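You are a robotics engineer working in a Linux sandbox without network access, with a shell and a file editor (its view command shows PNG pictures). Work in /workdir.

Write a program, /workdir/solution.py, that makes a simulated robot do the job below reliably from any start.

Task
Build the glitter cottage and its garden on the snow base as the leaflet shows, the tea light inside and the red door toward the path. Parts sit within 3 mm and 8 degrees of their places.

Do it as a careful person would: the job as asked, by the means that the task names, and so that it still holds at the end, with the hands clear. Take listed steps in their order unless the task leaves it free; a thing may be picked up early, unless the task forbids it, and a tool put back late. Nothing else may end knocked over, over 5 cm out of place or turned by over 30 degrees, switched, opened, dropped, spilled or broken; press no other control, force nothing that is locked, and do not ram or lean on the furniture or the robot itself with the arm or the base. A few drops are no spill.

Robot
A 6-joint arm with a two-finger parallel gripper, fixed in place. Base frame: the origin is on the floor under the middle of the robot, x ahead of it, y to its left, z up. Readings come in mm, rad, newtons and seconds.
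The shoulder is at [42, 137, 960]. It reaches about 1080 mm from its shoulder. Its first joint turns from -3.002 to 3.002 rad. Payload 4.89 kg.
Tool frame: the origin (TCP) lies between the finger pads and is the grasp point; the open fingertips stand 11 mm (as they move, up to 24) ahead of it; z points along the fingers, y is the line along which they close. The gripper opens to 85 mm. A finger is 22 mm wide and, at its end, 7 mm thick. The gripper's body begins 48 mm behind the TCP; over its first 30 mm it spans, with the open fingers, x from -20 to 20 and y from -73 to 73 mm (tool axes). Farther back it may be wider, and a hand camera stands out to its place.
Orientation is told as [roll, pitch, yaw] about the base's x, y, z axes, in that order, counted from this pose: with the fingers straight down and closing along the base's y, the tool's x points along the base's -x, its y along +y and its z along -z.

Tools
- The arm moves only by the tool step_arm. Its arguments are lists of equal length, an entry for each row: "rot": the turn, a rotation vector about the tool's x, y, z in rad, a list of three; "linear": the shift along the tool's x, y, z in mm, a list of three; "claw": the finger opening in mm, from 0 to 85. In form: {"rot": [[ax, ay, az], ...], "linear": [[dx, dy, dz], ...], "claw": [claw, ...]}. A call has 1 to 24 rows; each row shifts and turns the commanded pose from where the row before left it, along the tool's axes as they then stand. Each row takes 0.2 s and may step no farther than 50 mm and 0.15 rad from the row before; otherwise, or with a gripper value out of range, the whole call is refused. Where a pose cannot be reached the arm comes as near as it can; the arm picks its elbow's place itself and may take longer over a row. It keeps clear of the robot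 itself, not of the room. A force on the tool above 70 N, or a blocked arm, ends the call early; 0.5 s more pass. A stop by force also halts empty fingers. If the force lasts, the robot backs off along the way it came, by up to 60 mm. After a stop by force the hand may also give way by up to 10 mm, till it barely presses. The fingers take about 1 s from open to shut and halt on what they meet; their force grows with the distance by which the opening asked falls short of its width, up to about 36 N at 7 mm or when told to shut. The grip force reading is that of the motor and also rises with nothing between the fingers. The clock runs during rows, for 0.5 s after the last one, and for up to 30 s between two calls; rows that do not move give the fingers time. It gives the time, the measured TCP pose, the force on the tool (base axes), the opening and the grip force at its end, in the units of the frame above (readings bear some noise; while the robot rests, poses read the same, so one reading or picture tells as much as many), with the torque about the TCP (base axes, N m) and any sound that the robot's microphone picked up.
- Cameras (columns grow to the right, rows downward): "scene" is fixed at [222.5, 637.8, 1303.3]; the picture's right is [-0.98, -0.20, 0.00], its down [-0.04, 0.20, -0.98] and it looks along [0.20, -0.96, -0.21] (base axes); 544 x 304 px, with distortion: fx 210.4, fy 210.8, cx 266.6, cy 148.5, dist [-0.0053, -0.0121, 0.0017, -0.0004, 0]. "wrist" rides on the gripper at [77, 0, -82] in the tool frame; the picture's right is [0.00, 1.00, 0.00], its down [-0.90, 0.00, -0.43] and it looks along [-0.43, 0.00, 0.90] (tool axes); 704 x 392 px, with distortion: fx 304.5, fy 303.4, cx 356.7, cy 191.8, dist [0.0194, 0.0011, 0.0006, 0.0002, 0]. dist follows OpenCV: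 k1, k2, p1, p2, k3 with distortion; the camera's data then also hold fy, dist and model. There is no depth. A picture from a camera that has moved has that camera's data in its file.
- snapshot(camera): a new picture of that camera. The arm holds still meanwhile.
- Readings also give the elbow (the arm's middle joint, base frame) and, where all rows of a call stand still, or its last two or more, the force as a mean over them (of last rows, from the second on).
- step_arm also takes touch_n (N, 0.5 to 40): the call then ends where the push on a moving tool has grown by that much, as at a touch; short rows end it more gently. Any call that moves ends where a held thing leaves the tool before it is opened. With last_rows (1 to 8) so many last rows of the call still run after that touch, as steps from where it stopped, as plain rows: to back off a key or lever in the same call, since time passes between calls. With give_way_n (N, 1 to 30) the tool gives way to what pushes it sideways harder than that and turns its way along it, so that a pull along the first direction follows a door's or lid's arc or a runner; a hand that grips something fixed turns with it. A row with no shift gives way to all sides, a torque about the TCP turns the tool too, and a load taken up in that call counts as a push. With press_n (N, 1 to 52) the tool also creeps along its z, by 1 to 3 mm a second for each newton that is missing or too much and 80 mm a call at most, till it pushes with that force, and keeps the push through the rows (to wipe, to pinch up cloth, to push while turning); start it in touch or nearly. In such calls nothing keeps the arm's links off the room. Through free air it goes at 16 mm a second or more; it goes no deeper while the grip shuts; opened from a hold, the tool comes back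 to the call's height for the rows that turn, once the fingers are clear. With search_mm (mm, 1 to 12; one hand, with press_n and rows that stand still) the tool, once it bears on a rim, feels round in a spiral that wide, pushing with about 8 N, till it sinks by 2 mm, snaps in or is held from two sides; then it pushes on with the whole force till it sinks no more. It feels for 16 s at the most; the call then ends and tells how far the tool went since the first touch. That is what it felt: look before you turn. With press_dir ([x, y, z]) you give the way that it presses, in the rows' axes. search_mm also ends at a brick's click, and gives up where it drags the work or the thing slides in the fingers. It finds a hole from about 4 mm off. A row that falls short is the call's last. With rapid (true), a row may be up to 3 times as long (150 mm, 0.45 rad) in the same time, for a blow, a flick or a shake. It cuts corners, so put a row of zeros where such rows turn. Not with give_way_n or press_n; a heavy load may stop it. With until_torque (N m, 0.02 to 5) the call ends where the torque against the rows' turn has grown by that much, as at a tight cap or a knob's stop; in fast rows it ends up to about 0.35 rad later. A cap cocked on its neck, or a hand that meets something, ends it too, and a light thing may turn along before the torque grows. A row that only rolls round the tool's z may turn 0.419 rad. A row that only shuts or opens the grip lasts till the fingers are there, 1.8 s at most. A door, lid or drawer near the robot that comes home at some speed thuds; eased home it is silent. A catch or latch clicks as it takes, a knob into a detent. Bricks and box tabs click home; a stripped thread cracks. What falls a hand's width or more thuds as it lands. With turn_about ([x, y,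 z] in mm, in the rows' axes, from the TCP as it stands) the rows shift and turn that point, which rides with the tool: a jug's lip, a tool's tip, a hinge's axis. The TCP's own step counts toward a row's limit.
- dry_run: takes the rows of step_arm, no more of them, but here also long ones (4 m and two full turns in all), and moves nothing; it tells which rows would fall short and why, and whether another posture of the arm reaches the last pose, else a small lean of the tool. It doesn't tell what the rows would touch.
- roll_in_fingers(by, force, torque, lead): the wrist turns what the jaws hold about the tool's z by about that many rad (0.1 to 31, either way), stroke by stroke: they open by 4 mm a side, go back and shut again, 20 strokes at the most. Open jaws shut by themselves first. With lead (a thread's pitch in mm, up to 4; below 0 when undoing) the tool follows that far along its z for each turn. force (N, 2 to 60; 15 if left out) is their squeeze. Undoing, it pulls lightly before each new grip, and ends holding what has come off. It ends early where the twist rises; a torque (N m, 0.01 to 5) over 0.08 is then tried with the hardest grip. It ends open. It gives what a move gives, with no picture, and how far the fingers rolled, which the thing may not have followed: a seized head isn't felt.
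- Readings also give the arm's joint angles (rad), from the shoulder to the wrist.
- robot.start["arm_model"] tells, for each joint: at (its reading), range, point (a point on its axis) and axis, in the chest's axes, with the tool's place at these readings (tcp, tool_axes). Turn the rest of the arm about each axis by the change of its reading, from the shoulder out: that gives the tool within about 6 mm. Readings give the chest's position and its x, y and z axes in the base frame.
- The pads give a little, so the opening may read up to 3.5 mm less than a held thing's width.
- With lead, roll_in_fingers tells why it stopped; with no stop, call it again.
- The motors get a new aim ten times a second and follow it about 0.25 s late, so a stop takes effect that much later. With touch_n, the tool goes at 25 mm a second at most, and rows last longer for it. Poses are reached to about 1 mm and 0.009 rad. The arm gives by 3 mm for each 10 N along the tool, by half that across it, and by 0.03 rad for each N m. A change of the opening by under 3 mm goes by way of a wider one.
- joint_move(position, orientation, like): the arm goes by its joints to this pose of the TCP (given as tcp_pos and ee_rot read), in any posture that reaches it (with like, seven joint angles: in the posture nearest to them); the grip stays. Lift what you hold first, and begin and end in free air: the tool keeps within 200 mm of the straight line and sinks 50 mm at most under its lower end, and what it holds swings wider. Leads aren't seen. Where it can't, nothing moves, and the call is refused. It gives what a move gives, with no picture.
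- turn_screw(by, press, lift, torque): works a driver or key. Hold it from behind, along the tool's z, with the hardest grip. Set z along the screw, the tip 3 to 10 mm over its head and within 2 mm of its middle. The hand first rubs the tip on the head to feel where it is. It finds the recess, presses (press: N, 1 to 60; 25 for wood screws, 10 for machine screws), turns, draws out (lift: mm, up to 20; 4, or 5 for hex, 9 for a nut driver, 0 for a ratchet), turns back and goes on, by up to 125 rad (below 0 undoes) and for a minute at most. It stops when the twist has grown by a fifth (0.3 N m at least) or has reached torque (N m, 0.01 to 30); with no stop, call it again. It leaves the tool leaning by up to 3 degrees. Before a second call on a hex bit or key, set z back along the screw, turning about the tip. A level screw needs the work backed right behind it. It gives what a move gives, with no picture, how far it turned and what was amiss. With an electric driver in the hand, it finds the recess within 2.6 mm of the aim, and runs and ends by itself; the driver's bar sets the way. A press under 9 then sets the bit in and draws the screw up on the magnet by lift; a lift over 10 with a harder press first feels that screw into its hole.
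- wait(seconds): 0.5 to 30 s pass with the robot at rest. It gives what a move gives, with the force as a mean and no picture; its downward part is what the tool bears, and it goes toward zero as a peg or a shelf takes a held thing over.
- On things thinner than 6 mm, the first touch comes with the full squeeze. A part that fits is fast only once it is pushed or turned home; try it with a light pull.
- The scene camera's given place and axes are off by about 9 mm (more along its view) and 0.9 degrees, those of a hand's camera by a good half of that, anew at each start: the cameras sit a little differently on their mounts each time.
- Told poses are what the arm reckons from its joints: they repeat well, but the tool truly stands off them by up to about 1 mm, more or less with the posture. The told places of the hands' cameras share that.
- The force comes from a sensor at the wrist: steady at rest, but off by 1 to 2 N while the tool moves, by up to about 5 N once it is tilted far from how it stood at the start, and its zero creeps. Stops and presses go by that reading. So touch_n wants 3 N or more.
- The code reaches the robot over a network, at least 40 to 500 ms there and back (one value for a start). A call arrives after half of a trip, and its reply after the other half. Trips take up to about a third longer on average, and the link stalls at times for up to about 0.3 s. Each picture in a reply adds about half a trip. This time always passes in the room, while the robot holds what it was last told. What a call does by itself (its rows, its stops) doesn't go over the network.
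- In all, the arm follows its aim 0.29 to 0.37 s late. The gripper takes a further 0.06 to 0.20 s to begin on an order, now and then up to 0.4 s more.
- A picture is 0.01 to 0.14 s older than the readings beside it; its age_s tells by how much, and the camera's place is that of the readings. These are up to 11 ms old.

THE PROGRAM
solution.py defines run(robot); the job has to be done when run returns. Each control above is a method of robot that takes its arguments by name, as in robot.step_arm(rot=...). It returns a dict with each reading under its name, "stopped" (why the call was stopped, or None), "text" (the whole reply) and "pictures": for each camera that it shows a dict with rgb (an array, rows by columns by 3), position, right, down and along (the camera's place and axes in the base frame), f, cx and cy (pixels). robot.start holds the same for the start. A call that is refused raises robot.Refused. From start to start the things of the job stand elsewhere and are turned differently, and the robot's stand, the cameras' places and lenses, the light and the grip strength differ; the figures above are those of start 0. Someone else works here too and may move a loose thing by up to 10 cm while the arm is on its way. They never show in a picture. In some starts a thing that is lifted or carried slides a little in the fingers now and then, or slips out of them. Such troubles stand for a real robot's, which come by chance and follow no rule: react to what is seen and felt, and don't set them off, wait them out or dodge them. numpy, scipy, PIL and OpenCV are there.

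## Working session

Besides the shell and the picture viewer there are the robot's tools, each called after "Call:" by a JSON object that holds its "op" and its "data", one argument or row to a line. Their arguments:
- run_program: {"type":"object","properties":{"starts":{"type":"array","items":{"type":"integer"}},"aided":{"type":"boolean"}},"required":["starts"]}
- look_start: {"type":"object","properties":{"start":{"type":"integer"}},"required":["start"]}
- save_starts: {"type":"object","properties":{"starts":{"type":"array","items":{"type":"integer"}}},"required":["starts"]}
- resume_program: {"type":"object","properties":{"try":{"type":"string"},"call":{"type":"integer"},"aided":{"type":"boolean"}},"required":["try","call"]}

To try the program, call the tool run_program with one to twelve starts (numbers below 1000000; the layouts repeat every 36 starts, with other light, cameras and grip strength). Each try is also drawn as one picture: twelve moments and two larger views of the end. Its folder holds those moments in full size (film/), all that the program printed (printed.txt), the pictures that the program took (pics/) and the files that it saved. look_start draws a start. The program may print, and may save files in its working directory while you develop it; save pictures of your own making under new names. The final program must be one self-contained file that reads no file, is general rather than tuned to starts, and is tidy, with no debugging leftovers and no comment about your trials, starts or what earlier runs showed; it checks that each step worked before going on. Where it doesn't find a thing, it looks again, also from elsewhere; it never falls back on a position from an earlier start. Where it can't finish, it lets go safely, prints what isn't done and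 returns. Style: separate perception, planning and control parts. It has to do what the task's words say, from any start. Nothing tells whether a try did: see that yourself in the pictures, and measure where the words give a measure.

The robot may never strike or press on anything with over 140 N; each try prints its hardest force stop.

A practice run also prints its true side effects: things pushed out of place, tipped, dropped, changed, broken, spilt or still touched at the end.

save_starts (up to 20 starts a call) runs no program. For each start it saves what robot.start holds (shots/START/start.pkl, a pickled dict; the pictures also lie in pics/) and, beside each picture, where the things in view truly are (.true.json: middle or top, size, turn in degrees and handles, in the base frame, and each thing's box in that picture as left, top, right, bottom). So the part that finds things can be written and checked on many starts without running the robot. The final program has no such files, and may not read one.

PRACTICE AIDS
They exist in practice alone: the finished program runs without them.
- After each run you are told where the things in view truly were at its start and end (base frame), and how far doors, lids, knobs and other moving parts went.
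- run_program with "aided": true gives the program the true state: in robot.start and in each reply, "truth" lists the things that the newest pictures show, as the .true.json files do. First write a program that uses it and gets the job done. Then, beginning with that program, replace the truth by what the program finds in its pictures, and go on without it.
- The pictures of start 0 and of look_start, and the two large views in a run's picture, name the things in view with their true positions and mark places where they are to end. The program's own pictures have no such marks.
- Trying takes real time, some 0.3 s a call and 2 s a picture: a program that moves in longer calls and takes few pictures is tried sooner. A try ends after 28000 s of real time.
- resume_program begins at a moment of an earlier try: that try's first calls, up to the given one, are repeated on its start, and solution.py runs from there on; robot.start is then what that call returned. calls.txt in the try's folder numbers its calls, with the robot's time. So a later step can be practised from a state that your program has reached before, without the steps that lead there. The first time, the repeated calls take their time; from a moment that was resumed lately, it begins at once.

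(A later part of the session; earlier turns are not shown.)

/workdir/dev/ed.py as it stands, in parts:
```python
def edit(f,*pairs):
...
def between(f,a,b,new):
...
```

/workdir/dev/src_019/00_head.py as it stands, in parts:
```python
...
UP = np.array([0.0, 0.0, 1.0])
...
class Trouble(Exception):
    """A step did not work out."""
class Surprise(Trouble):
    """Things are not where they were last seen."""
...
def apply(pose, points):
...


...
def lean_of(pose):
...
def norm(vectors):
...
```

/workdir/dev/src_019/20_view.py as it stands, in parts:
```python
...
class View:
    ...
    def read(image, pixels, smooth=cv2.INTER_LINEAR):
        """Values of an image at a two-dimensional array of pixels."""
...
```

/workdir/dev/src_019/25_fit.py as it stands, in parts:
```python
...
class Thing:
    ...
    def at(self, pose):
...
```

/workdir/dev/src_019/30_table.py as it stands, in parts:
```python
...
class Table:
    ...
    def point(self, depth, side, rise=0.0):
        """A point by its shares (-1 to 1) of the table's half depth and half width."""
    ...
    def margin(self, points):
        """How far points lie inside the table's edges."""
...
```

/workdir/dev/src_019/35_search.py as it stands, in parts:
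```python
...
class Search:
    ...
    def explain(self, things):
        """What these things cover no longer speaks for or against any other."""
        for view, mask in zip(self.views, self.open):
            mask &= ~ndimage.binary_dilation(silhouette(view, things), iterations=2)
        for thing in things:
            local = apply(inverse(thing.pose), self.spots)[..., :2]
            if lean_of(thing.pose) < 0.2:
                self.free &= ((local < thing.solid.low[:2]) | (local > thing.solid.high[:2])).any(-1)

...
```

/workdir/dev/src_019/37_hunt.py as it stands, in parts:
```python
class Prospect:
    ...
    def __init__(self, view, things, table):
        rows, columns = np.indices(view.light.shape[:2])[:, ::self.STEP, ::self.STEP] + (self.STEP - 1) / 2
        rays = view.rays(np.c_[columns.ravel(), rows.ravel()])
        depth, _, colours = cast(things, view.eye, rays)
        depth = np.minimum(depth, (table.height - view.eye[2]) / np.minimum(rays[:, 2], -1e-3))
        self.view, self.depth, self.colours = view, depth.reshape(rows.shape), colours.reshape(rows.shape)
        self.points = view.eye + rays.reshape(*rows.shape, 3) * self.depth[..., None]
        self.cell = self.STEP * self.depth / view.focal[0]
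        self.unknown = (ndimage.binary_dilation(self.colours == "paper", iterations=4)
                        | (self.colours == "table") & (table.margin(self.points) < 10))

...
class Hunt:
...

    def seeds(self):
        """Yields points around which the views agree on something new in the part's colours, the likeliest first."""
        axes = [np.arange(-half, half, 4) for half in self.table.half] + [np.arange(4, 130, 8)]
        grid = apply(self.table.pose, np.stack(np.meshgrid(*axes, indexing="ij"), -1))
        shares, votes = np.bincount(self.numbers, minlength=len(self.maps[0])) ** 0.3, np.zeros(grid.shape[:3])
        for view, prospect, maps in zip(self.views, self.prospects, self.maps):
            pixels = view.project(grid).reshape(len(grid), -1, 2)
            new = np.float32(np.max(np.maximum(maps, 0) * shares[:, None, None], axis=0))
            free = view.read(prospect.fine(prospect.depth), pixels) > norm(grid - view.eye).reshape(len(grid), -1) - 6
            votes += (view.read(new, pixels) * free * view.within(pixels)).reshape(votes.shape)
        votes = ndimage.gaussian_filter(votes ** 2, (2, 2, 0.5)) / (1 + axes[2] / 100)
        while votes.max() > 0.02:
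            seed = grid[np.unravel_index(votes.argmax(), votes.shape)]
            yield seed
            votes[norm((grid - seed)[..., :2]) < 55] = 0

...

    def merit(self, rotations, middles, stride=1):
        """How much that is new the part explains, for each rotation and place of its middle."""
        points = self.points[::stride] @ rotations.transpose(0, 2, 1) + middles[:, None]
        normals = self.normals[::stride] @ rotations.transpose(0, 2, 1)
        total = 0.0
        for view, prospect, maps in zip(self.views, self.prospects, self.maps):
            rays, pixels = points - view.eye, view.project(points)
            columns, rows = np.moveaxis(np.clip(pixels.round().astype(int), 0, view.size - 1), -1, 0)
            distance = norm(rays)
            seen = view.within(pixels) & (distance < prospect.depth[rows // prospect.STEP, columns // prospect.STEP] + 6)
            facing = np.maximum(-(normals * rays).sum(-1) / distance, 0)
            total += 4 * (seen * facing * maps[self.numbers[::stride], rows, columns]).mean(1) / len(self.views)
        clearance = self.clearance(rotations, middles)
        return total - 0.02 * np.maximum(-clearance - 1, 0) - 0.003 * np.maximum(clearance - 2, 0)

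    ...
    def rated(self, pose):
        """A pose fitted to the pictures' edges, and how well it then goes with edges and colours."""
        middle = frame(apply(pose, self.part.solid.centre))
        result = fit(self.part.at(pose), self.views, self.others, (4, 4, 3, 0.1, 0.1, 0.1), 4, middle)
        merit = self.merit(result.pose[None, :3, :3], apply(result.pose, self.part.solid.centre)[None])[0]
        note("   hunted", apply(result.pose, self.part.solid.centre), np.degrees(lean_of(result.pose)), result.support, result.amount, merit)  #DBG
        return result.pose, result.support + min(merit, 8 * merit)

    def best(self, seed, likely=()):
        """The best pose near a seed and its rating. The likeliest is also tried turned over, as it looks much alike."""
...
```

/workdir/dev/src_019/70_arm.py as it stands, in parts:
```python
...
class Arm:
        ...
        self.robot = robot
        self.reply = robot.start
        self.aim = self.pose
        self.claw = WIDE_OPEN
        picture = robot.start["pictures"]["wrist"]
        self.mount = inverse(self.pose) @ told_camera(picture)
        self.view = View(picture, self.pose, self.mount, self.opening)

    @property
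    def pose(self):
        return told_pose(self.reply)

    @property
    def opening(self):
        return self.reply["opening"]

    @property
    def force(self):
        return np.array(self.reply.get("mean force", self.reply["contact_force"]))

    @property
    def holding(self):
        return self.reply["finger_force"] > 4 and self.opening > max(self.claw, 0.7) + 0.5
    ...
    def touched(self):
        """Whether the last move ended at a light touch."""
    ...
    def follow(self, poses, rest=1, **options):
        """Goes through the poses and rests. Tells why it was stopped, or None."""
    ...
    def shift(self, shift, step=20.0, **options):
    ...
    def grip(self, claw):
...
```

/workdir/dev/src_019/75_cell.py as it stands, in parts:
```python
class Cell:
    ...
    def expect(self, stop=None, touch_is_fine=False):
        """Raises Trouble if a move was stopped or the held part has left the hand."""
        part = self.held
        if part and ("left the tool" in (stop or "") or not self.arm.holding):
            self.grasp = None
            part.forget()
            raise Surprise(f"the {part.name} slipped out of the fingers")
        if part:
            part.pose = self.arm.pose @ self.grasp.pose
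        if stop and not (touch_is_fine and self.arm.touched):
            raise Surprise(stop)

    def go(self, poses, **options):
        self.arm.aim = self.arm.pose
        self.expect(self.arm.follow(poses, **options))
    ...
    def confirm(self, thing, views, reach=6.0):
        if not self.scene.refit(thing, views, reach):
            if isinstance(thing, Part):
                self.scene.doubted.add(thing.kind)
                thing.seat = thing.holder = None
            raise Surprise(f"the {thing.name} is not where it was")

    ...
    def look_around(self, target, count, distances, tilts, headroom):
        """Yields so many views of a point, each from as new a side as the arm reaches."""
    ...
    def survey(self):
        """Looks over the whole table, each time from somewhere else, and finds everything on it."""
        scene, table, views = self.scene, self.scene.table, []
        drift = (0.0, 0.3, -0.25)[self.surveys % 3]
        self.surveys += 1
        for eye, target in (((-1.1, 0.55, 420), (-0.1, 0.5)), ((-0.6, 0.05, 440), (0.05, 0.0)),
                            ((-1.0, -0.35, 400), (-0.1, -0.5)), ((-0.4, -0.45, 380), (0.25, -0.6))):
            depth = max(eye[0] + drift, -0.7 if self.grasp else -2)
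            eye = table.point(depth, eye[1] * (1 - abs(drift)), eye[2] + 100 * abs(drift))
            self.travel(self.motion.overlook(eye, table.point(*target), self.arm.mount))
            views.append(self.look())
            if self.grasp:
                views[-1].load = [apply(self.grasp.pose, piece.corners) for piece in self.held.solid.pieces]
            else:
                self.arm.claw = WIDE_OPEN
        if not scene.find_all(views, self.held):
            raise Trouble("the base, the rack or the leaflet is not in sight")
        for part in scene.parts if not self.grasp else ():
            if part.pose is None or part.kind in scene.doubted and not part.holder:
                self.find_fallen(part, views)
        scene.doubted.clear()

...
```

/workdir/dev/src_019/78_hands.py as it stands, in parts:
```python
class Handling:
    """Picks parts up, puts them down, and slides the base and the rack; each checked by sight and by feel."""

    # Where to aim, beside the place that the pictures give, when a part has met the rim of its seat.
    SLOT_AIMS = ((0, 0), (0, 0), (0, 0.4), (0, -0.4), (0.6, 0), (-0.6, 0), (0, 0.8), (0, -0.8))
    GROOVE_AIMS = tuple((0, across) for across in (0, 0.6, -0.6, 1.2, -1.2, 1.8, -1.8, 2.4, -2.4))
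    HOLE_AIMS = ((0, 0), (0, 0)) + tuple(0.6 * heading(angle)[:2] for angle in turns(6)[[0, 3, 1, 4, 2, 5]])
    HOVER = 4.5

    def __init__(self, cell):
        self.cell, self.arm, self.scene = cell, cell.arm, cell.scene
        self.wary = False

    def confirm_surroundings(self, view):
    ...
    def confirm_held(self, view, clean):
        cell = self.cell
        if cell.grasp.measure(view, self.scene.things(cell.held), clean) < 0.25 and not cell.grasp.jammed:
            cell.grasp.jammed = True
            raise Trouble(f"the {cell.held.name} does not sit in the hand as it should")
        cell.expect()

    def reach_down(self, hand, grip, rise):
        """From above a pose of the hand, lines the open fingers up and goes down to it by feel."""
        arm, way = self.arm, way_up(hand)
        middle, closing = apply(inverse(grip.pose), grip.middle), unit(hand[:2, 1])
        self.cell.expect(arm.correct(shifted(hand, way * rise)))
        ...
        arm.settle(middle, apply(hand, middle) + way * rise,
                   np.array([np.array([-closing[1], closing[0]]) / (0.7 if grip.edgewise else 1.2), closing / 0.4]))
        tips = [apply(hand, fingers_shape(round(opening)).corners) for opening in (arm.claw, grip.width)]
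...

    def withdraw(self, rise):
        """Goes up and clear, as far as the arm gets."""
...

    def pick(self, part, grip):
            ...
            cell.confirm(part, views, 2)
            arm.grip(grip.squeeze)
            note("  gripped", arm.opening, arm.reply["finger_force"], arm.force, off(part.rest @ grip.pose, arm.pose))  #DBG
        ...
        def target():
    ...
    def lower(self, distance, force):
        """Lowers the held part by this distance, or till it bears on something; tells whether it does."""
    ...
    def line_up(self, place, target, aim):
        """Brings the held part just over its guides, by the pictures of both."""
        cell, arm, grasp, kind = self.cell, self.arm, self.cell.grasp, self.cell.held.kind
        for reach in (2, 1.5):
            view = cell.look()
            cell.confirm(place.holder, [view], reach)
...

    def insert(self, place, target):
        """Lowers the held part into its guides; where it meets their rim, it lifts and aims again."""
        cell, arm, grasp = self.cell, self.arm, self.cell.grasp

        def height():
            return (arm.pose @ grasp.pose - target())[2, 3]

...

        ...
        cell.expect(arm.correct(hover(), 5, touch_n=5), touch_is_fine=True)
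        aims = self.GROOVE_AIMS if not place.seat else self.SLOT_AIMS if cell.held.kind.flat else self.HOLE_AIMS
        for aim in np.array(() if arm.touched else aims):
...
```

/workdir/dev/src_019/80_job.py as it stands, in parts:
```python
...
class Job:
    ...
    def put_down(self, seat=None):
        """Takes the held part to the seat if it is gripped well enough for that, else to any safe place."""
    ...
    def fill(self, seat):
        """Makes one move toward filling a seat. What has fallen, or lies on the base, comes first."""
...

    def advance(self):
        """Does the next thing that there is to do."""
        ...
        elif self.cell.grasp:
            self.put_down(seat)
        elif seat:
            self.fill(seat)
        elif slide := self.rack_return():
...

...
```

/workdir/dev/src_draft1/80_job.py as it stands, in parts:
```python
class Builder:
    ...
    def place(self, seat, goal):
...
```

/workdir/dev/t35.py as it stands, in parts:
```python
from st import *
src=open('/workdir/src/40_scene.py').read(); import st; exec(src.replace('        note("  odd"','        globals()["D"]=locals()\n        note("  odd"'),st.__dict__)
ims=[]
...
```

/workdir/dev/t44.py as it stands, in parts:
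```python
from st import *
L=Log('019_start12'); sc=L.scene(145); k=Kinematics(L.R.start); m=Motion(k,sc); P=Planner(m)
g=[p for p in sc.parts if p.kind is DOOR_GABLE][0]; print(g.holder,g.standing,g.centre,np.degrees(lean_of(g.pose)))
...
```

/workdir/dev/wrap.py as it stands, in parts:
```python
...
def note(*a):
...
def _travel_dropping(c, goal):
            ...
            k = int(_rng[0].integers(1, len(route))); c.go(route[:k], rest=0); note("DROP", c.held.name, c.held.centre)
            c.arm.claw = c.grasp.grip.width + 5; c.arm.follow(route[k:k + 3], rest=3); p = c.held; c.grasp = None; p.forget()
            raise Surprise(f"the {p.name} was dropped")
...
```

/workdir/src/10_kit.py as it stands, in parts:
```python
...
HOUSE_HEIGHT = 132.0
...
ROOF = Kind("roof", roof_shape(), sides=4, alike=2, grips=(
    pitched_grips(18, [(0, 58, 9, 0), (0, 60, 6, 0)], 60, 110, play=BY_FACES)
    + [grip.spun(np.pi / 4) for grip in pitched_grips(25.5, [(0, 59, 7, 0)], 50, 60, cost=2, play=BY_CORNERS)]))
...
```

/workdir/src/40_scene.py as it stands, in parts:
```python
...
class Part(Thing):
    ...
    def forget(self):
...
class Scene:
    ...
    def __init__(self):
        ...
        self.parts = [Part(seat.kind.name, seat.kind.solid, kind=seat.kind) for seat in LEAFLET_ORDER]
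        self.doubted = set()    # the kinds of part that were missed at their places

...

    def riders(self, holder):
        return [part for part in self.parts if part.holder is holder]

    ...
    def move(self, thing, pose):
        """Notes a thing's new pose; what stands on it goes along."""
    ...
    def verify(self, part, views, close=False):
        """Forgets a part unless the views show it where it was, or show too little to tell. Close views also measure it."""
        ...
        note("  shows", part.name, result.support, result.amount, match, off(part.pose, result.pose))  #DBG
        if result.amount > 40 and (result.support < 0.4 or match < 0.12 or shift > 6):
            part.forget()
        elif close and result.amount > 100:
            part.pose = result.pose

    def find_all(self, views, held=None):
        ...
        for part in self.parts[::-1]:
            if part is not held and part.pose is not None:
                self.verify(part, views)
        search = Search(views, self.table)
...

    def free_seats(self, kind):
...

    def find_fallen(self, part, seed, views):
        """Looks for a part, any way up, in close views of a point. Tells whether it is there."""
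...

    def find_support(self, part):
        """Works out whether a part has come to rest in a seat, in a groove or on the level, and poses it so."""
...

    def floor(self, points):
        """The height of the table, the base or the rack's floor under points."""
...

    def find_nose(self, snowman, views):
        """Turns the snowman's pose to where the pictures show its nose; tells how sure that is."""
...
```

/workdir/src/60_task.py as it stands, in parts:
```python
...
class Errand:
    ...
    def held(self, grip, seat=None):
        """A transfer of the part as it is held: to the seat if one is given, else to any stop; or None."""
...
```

```bash
cd /workdir/dev; cat > e.py <<'EOF'
from ed import *
edit('70_arm.py','''    @property
    def holding(self):''','''    @property
    def torque(self):
        """In N mm, about the TCP."""
        return 1000 * np.array(self.reply["torque"])

    @property
    def holding(self):''')
edit('78_hands.py',
'''    SLOT_AIMS = ((0, 0), (0, 0), (0, 0.4), (0, -0.4), (0.6, 0), (-0.6, 0), (0, 0.8), (0, -0.8))
''','''    # Along a slot, aims count away from the end that has touched.
    SLOT_AIMS = ((0, 0), (0.3, 0), (0.9, 0), (0.3, 0.4), (0.3, -0.4), (1.5, 0), (-0.6, 0), (2.1, 0), (0.6, 0.8), (0.6, -0.8))
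    ROOF_AIMS = tuple((0, along) for along in (0, 0, 0.8, -0.8, 1.6, -1.6))
''',
'(0.7 if grip.edgewise else 1.2)','0.8',
'''    def withdraw(self, rise):''','''    def close_on(self, grip):
        """Shuts the fingers: hard on faces, and on a plate's edges only as hard as it takes to hold it."""
        self.arm.grip(grip.width - (3.5 if grip.edgewise else 9))
        if grip.edgewise and self.arm.reply["finger_force"] < 8:
            self.arm.grip(self.arm.claw - 3.1)

    def withdraw(self, rise):''',
'arm.grip(grip.squeeze)','self.close_on(grip)')
between('78_hands.py','''        aims = self.GROOVE_AIMS if''','''        grasp.jammed = True
        raise Trouble(f"the {cell.held.name} does not go''','''        aims = (self.GROOVE_AIMS if not place.seat else self.SLOT_AIMS if kind.flat
                else self.ROOF_AIMS if kind is ROOF else self.HOLE_AIMS)
        touched_end = 0
        for aim in np.array(() if arm.touched else aims):
            self.line_up(place, target, aim * [-touched_end or 1, 1])
            cell.expect(arm.follow([], rest=2))
            free_force, free_torque = arm.force, arm.torque
            self.lower(height() - place.depth + 2.5, 12 if place.seat else 3)
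            force = arm.force - free_force
            note("  entry", aim, height(), force, touched_end)  #DBG
            if force[2] < 2.5:
                self.lower(height() + 2, 6 if place.seat else 3)
                note("  down", height(), arm.force - free_force)  #DBG
                if height() < np.clip(place.depth - 3, 2.5, 7):
                    return
            elif kind.flat and place.seat and not touched_end:
                torque = arm.torque - free_torque + np.cross((arm.pose - target())[:3, 3], force)
                touched_end = np.sign(np.cross(UP, torque) @ (place.holder.pose @ place.seat.pose)[:3, 0])
            note("  JAM")  #DBG
            cell.expect(arm.shift(UP * (max(place.depth - height(), 0) + self.HOVER + 0.5), 2))
''')
edit('78_hands.py','''        cell, arm, grasp = self.cell, self.arm, self.cell.grasp

        def height():''','''        cell, arm, grasp, kind = self.cell, self.arm, self.cell.grasp, self.cell.held.kind

        def height():''')
edit('80_job.py','''    def advance(self):''','''    def with_least_brush(self, move, seat):
        """Makes a move that leaves the hand full room; only where there is none, one that passes ever closer."""
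        motion = self.cell.motion
        try:
            for motion.brush in (0.0, 3.0, 6.0):
                with contextlib.suppress(Impasse):
                    return move(seat)
            motion.brush = 9.0
            return move(seat)
        finally:
            motion.brush = 0.0

    def advance(self):''',
'''            self.put_down(seat)
        elif seat:
            self.fill(seat)''','''            self.with_least_brush(self.put_down, seat)
        elif seat:
            self.with_least_brush(self.fill, seat)''')
EOF
python e.py; cat sim.py; timeout 500 python t45.py | head -30
```

```text
"""plans the whole job on the stored scenes, without the robot"""
from scn import *
def pitch(g): return int(round(np.degrees(np.arctan2(-g.pose[2,0],-g.pose[2,2]))))
def job(s,routes=True):
    sc,P=setup(s); M=P.motion; out=[]; t0=time.time(); hand=[M.overlook(sc.table.point(-.4,-.45,380),sc.table.point(.25,-.6),SC[s]['mount'])]
    def go(goal,op,held=None):
        if routes:
            r=M.route(hand[0],goal,op,held)
            if not r: out.append("NOROUTE")
            elif held:
                low=[apply(x@held[1],held[0].solid.corners)[:,2].min()-sc.table.height for x in r]; out.append("h%d/%d"%(max(low),norm(np.diff(np.array(r)[:,:3,3],axis=0)).sum()/10))
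        hand[0]=goal
    def slide(sl):
        for b in sl.blockers:
            t=P.errand(b).aside([sl.thing.at(sl.goal)]); out.append(f'<clear {b.name} {bool(t)}>')
            if t: do(t)
        d=as_six(inverse(sl.thing.pose)@sl.goal); out.append(f"[{sl.thing.name} {norm(d[:3]):.0f}mm {np.degrees(d[5]):.0f}d]")
        go(raised(sl.thing.pose@sl.grip.pose,50),sl.grip.ajar); sc.move(sl.thing,sl.goal); hand[0]=raised(sl.goal@sl.grip.pose,50)
    def do(t):
        p=t.part; go(raised(p.rest@t.grip.pose,overhead(p.solid,p.rest,t.grip)),t.grip.ajar); hand[0]=raised(p.rest@t.grip.pose,22)
        go(raised(t.goal@t.grip.pose,t.place.depth+30),t.grip.width,(p,inverse(t.grip.pose)))
        p.pose=t.place.after.pose if t.place.after else t.goal; p.holder=t.place.holder; p.seat=t.place.seat
    sl=P.base_slide(sc.base.pose); home=sc.rack.pose
    if sl: slide(sl)
    elif not P.seats_in_reach(sc.base.pose,10): out.append('BASEFAR')
    for seat in LEAFLET_ORDER:
        nm=''.join(w[0] for w in seat.kind.name.split()).upper() if ' ' in seat.kind.name else seat.kind.name[:2]
        M.brush=0
        for _ in range(7):
            parts=[p for p in sc.parts if p.kind is seat.kind and not p.seat]
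            t=P.direct(parts,seat)
            if t: out.append(f"{nm}{pitch(t.grip) or ''}"+(f"({t.cost:.1f})" if t.cost>3 else '')); do(t); break
            sl=seat.kind.flat and P.rack_slide(home)
            if sl: slide(sl); continue
            t=P.staged(parts,seat)
            if t: out.append(f"<stage{pitch(t.grip)}{'T' if t.place.after else ''} {t.cost:.1f}>"); do(t); continue
            t=P.unblocking(parts,seat)
            if t: out.append(f"<ASIDE {t.part.name}>"); do(t); continue
            if M.brush<6: M.brush+=3; out.append('brush'); continue
            out.append('FAIL-'+nm); break
        else: out.append('LOOP-'+nm)
        if gap_between(home,sc.rack.pose)[0]+100*gap_between(home,sc.rack.pose)[1]>5 and P.plates_in_reach(home,8):
            sl=P.slide_to(sc.rack,home)
            if sl: slide(sl); out[-1]='[back]'
    if gap_between(home,sc.rack.pose)[0]>5: out.append('RACKLEFT')
    print(s,f'{time.time()-t0:.0f}s',' '.join(out),flush=True); return sc
if __name__=='__main__':
    for s in sys.argv[1:]: job(int(s))
40 13.799999999999999 -20 True [2.  1.3 2.3] arm [8.2 8.2 8.2] leaf [5.2 1.3 2.3]
40 13.8 -10 True [-15.9 -15.9 -15.9] arm [-15.9 -15.9 -15.9] leaf [-15.9 -15.9 -15.9]
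45 13.8 -30 True [-0.3  3.6  4.3] arm [ 7.5 13.9 25. ] leaf [-0.3  3.6  4.3]
45 13.799999999999999 -20 True [-3.3  2.8  2.2] arm [-3.3  4.5 11.9] leaf [5.3 3.3 2.2]
45 13.8 -10 True [-14.7 -14.7 -14.7] arm [-14.7 -14.7 -14.7] leaf [-14.7 -14.7 -14.7]
50 13.8 -30 True [-21.4   0.4   4.9] arm [-9.9  0.4 20.4] leaf [-21.4   3.3   4.9]
50 13.799999999999999 -20 True [-21.4  -1.    2.2] arm [-17.7   2.3   3.3] leaf [-21.4   3.3   2.2]
50 13.8 -10 True [-21.4 -14.  -14. ] arm [-20.6 -14.  -14. ] leaf [-21.4 -14.  -14. ]
55 13.8 -30 True [-68.6 -13.4  -2.2] arm [-33.4 -13.4  -2.2] leaf [-68.6   3.3   8.1]
55 13.799999999999999 -20 True [-68.6 -22.5   2.3] arm [-33.7 -22.5   2.5] leaf [-68.6   3.2   2.3]
55 13.8 -10 True [-68.6 -25.5 -13.8] arm [-33.3 -25.5 -13.8] leaf [-68.6 -13.8 -13.8]
45 10.499999999999998 -20 True [-6.3  2.8  1.5] arm [-6.3  6.  10.5] leaf [4.6 3.9 1.5]
45 10.5 -10 True [-15.5 -15.5 -15.5] arm [-15.5 -15.5 -15.5] leaf [-15.5 -15.5 -15.5]
50 10.5 -30 True [-21.6   2.3   5. ] arm [-9.9  2.3 18.8] leaf [-21.6   3.9   5. ]
50 10.499999999999998 -20 True [-21.6   0.4   1.5] arm [-17.7   0.4   4. ] leaf [-21.6   3.9   1.5]
50 10.5 -10 True [-21.6 -14.8 -14.8] arm [-20.7 -14.8 -14.8] leaf [-21.6 -14.8 -14.8]
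55 10.5 -30 True [-67.5 -13.1  -0.3] arm [-32.5 -13.1  -0.3] leaf [-67.5   3.9   8. ]
55 10.499999999999998 -20 True [-67.5 -22.2   1.7] arm [-33.2 -22.2   2.8] leaf [-67.5   3.7   1.7]
55 10.5 -10 True [-67.5 -25.3 -14.5] arm [-33.1 -25.3 -14.5] leaf [-67.5 -14.5 -14.5]
```

```bash
cd /workdir/runs; for d in 019_start*; do awk -v d=$d '/hunted/{s=$(NF-2);a=$(NF-1);m=$NF; r=s+(m<0?8*m:m); if(r>b||!n){b=r;S=s;A=a;M=m}; n=1} /fallen/{if(b>0.4)print d,$0,"| sup",S,"amt",A,"merit",M; n=0}' $d/notes.txt; done | sed 's/019_start//; s/  */ /g' | cut -c1-130 | head -70; cat ../src/35_search.py | sed -n 1,40p
```

```text
0 [49] fallen tea light [ 712.66 -258.09 767.34] 0.30 1.54 | sup 0.95 amt 158.06 merit 0.59
0 [308] fallen green tree [753.96 186.14 763.1 ] 89.96 1.24 | sup 0.73 amt 175.52 merit 0.51
0 [564] fallen fence [879.72 48.19 767.34] 90.96 0.43 | sup 0.34 amt 94.23 merit 0.09
0 [580] fallen fence [883.25 49.93 764.97] 91.47 0.43 | sup 0.39 amt 46.77 merit 0.04
0 [596] fallen fence [858.53 70.29 795.02] 145.72 0.98 | sup 1.00 amt 1.53 merit -0.00
12 [137] fallen door gable [872.02 307.95 801.02] 24.81 1.22 | sup 0.87 amt 417.36 merit 0.35
12 [153] fallen door gable [872.09 308.05 800.73] 24.79 1.34 | sup 0.95 amt 456.35 merit 0.39
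12 [185] fallen door gable [872.02 307.85 800.77] 24.71 1.30 | sup 0.89 amt 478.39 merit 0.41
12 [344] fallen door gable [871.97 308.04 800.75] 24.78 1.29 | sup 0.87 amt 481.98 merit 0.42
12 [373] fallen snowman [941.43 63.32 788.86] 39.70 0.41 | sup 0.36 amt 270.30 merit 0.05
12 [592] fallen snowman [939.24 60.94 790.98] 46.00 0.42 | sup 0.36 amt 266.75 merit 0.06
12 [608] fallen fence [ 696.83 -261.14 787.24] 79.49 0.44 | sup 0.39 amt 148.17 merit 0.05
24 [69] fallen tea light [849.07 102.65 773.88] 0.17 1.10 | sup 0.92 amt 119.06 merit 0.18
24 [540] fallen green tree [ 799.36 -266.22 782.59] 0.61 1.07 | sup 0.85 amt 118.89 merit 0.22
24 [548] fallen green tree [ 875.27 -146.12 762.63] 89.45 1.25 | sup 0.77 amt 166.00 merit 0.48
24 [583] fallen green tree [784.67 268.51 762.81] 88.92 1.27 | sup 0.79 amt 174.08 merit 0.48
24 [793] fallen lantern [923.37 102.94 788.67] 0.15 0.74 | sup 0.86 amt 86.37 merit -0.02
24 [837] fallen lantern [923.67 103.05 788.24] 0.14 0.68 | sup 0.85 amt 86.36 merit -0.02
24 [853] fallen snowman [900.21 94.32 777.14] 104.73 0.41 | sup 0.34 amt 57.85 merit 0.07
24 [913] fallen lantern [894.73 93.22 779.19] 67.62 0.56 | sup 0.50 amt 34.05 merit 0.06
24 [978] fallen lantern [923.51 102.79 788.74] 0.10 0.85 | sup 0.85 amt 86.04 merit 0.00
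24 [1105] fallen lantern [883.27 98.42 772.41] 88.47 0.78 | sup 0.77 amt 13.86 merit 0.01
24 [1149] fallen snowman [890.15 103.98 777.95] 103.54 0.43 | sup 0.36 amt 55.25 merit 0.06
24 [1256] fallen snowman [889.38 97.39 777.61] 107.40 0.46 | sup 0.38 amt 46.38 merit 0.07
24 [1264] fallen snowman [826.27 90.6 773.77] 86.68 0.43 | sup 0.33 amt 79.96 merit 0.09
24 [1361] fallen snowman [892.18 99.5 778.88] 104.73 0.45 | sup 0.38 amt 55.54 merit 0.08
24 [1369] fallen snowman [852.65 75.4 781.29] 119.83 0.55 | sup 0.54 amt 11.71 merit 0.01
24 [1467] fallen snowman [897.44 94.44 776.76] 83.35 0.45 | sup 0.38 amt 53.76 merit 0.07
24 [1475] fallen snowman [848.97 70.52 782.28] 78.78 0.49 | sup 0.48 amt 8.90 merit 0.01
3 [116] fallen window gable [ 726.53 -125.32 782.44] 90.02 1.61 | sup 0.86 amt 457.57 merit 0.75
3 [313] fallen tea light [865.24 31.5 764.23] 122.85 0.47 | sup 0.29 amt 23.78 merit 0.18
3 [1010] fallen window gable [ 725.6 -101.52 779.15] 90.09 1.66 | sup 0.83 amt 471.82 merit 0.83
3 [1041] fallen tea light [ 739.14 -149.67 778.7 ] 4.58 0.43 | sup 0.52 amt 65.77 merit -0.01
3 [1087] fallen tea light [ 741.02 -150.09 774.75] 1.64 0.59 | sup 0.87 amt 68.07 merit -0.04
3 [1148] fallen tea light [ 740.95 -149.93 774.46] 1.78 0.46 | sup 0.88 amt 54.20 merit -0.05
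3 [1196] fallen tea light [ 740.79 -150.01 774.44] 0.33 0.62 | sup 0.64 amt 116.72 merit -0.00
3 [1207] fallen window gable [729.4 -93.7 771.28] 90.99 1.65 | sup 0.77 amt 492.30 merit 0.88
35 [57] fallen tea light [ 761.98 -208.02 767.05] 0.18 1.54 | sup 0.97 amt 166.39 merit 0.57
35 [227] fallen side wall [925.39 -45.23 765.2 ] 89.86 1.57 | sup 0.92 amt 244.87 merit 0.64
35 [749] fallen cream tree [754.21 29.03 762.7 ] 90.27 1.31 | sup 0.78 amt 172.94 merit 0.53
6 [243] fallen side wall [926.34 222.32 767.78] 87.13 1.60 | sup 0.78 amt 398.62 merit 0.83
8 [126] fallen window gable [945.39 201.57 795.5 ] 43.17 1.28 | sup 0.86 amt 441.44 merit 0.41
8 [649] fallen side wall [844.66 37.48 792.16] 0.05 1.14 | sup 0.83 amt 266.15 merit 0.31
8 [812] fallen cream tree [973.65 126.16 776.58] 89.61 1.24 | sup 0.74 amt 165.29 merit 0.50
8 [828] fallen lantern [915.19 26.04 794.09] 15.38 0.62 | sup 0.67 amt 10.93 merit -0.01


# =============================================================================
# Perception: finding things
# =============================================================================

def evidence(tones, colour):
    """Above zero for tones of this colour, near zero for other things, below for the bare table."""
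    if colour == "table":
        return likeness(tones, "table") - 0.5
    return likeness(tones, colour) - 0.6 * likeness(tones, "table") - 0.25


def agreement(thing, views, others, colours=None):
    """Mean evidence over the visible skin of a thing (or its parts of these colours), and that area in pixels."""
    points, normals, names = thing.solid.skin
    chosen = np.isin(names, colours) if colours else names != "shade"
    if not chosen.any():
        return 0.0, 0.0
    points, normals, names = apply(thing.pose, points[chosen]), normals[chosen] @ thing.pose[:3, :3].T, names[chosen]
    others = [other for other in others if other is not thing]
    total = area = 0.0
    for view in views:
        pixels, clear = in_sight(view, points)
        rays, distance = unit(points - view.eye), norm(points - view.eye)
        clear &= (normals * rays).sum(1) < -0.1
        clear[clear] = cast([thing] + others, view.eye, rays[clear])[0] > distance[clear] - 0.5
        weights = -(normals * rays).sum(1) * (view.focal[0] / distance) ** 2 * thing.solid.skin_area
        tones = view.read(view.tones, pixels[None])[0]
        for name in set(names[clear]):
            pick = clear & (names == name)
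            total += weights[pick] @ evidence(tones[pick], name)
        area += weights[clear].sum()
    return total / max(area, 1.0), area


def silhouette(view, things):
    """Mask of what these things cover."""
    mask = np.zeros(view.light.shape[:2], np.uint8)
    for thing in things:
```

```bash
cd /workdir/dev; cat > e.py <<'EOF'
from ed import *
edit('37_hunt.py','iterations=4','iterations=2',
'''    def seeds(self):
        """Yields points around which the views agree on something new in the part's colours, the likeliest first."""''',
'''    def seeds(self, near=None):
        """Yields points around which the views agree on something new in the part's colours, the likeliest first."""''',
'''        while votes.max() > 0.02:''','''        if near is not None:
            votes *= 0.3 + np.exp(-(norm((grid - near)[..., :2]) / 130) ** 2)
        while votes.max() > 0.01:''',
'''    def merit(self, rotations, middles, stride=1):
        """How much that is new''','''    def gain(self, rotations, middles, stride=1):
        """How much that is new''',
'''        clearance = self.clearance(rotations, middles)
        return total - 0.02''','''        return total

    def merit(self, rotations, middles, stride):
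        """The gain, less a penalty for being sunk in or afloat."""
        clearance = self.clearance(rotations, middles)
        return self.gain(rotations, middles, stride) - 0.02''',
'''        merit = self.merit(result.pose[None, :3, :3], apply(result.pose, self.part.solid.centre)[None])[0]''',
'''        gain = self.gain(result.pose[None, :3, :3], apply(result.pose, self.part.solid.centre)[None])[0]''',
'result.support, result.amount, merit)  #DBG','result.support, result.amount, gain)  #DBG',
'result.support + min(merit, 8 * merit)','result.support * result.amount / (result.amount + 15) + min(gain, 8 * gain)')
edit('40_scene.py',
'''        self.doubted = set()    # the kinds of part that were missed at their places''','''        self.doubted = {}       # for the kinds of part that have been missed: where''',
'''    def riders(self, holder):''','''    def doubt(self, part):
        self.doubted[part.kind] = part.centre
        part.holder = part.seat = None

    def lose(self, part):
        self.doubt(part)
        part.forget()

    def in_doubt(self, part):
        """Whether a part is missing, or lies loose near where one of its kind was missed."""
        return part.pose is None or not part.holder and norm((part.centre - self.doubted.get(part.kind, np.inf))[:2]) < 150

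    def riders(self, holder):''',
'''        if result.amount > 40 and (result.support < 0.4 or match < 0.12 or shift > 6):
            part.forget()''','''        if result.amount > 40 and (result.support + min(match, 0.3) < 0.6 or shift > 6):
            self.lose(part)''',
'''            if part is not held and part.pose is not None:
                self.verify(part, views)''','''            if part is not held and part.pose is not None and not part.seat:
                self.verify(part, views)''')
between('40_scene.py','''    def find_fallen(self, part, seed, views):''','''    def find_support(self, part):''','''    def seats_near(self, kind, point):
        """The poses of the free seats near a point."""
        poses = [self.base.pose @ seat.pose for seat in self.free_seats(kind)]
        return [pose for pose in poses if norm((pose[:3, 3] - point)[:2]) < 110]

    def likely_places(self, part, views):
        """Points at which a missing part may lie: by the views, and by where it was missed."""
        missed = self.doubted.get(part.kind)
        seeds = list(itertools.islice(self.hunt(part, views).seeds(missed), 3))
        if missed is not None and self.table.margin(missed) > 0:
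            below = np.r_[missed[:2], self.floor(missed[None])[0] + 15]
            seeds[1:1] = [below] + [apply(pose, part.solid.centre) for pose in self.seats_near(part.kind, missed)]
        return [seed for index, seed in enumerate(seeds) if all(norm((seed - other)[:2]) > 40 for other in seeds[:index])]

    def find_fallen(self, part, target, views):
        """Looks for a part, any way up, in close views of a point. Tells whether it is there."""
        hunt = self.hunt(part, views)
        seeds = [target] + [seed for seed in itertools.islice(hunt.seeds(target), 1) if 15 < norm(seed - target) < 130]
        pose, rating = max((hunt.best(seed, self.seats_near(part.kind, seed)) for seed in seeds), key=lambda rated: rated[1])
        note("  fallen", part.name, part.at(pose).centre, np.degrees(lean_of(pose)), rating)  #DBG
        if rating > 0.6:
            part.pose = pose
            self.find_support(part)
        return rating > 0.6

''')
edit('75_cell.py','''        if part and ("left the tool" in (stop or "") or not self.arm.holding):
            self.grasp = None
            part.forget()
            raise Surprise(f"the {part.name} slipped out of the fingers")
        if part:
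            part.pose = self.arm.pose @ self.grasp.pose
''','''        if part:
            part.pose = self.arm.pose @ self.grasp.pose
        if part and ("left the tool" in (stop or "") or not self.arm.holding):
            self.grasp = None
            self.scene.lose(part)
            raise Surprise(f"the {part.name} slipped out of the fingers")
''','''                self.scene.doubted.add(thing.kind)
                thing.seat = thing.holder = None
''','''                self.scene.doubt(thing)
''')
between('75_cell.py','''        for part in scene.parts if not self.grasp else ():''','''    def find_nose(self''','''        if not self.grasp and self.find_missing(views):
            for part in scene.parts[::-1]:
                if part.seat:
                    scene.verify(part, views)
            self.find_missing(views)

    def find_missing(self, far_views):
        """Looks closely at the likeliest places for each part that is in doubt. Tells whether all were found."""
        scene = self.scene
        for part in filter(scene.in_doubt, scene.parts):
            targets = [] if part.pose is None else [part.centre]
            part.forget()
            for target in targets + scene.likely_places(part, far_views):
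                note("  seed", part.name, target)  #DBG
                views = list(self.look_around(target, 3, (200, 245, 290), (0.15, 0.45, 0.75), HOUSE_HEIGHT + 10))
                if views and scene.find_fallen(part, target, views):
                    break
        missing = {part.kind for part in scene.parts if part.pose is None}
        scene.doubted = {kind: point for kind, point in scene.doubted.items() if kind in missing}
        return not missing

''')
edit('78_hands.py','''            part.forget()
            raise Surprise(f"the {part.name} did not come up''','''            self.scene.lose(part)
            raise Surprise(f"the {part.name} did not come up''')
s=open('wrap.py').read().replace("p = c.held; c.grasp = None; p.forget()","p = c.held; p.pose = c.arm.pose @ c.grasp.pose; c.grasp = None; c.scene.lose(p)"); open('wrap.py','w').write(s)
s=open('sim.py').read().replace("M.brush<6","M.brush<9"); open('sim.py','w').write(s)
EOF
python e.py; sed -i 's/^_DROP = [0-9.]*/_DROP = 0.0/' wrap.py; sh build.sh; timeout 500 python sim.py 17
```

```text
2920 solution.py
17 13s brush brush brush <stage40 6.0> h50/58 TL h43/18 [rack 0mm -8d] WG40 h43/22 [back] DG10 h90/35 SW h82/21 SW h123/39 ro10 h123/49 GT10 h43/19 GT10 h43/7 CT20 h110/48 la10 h70/31 sn10 h43/9 fe(3.9) h43/18 fe h70/34
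```

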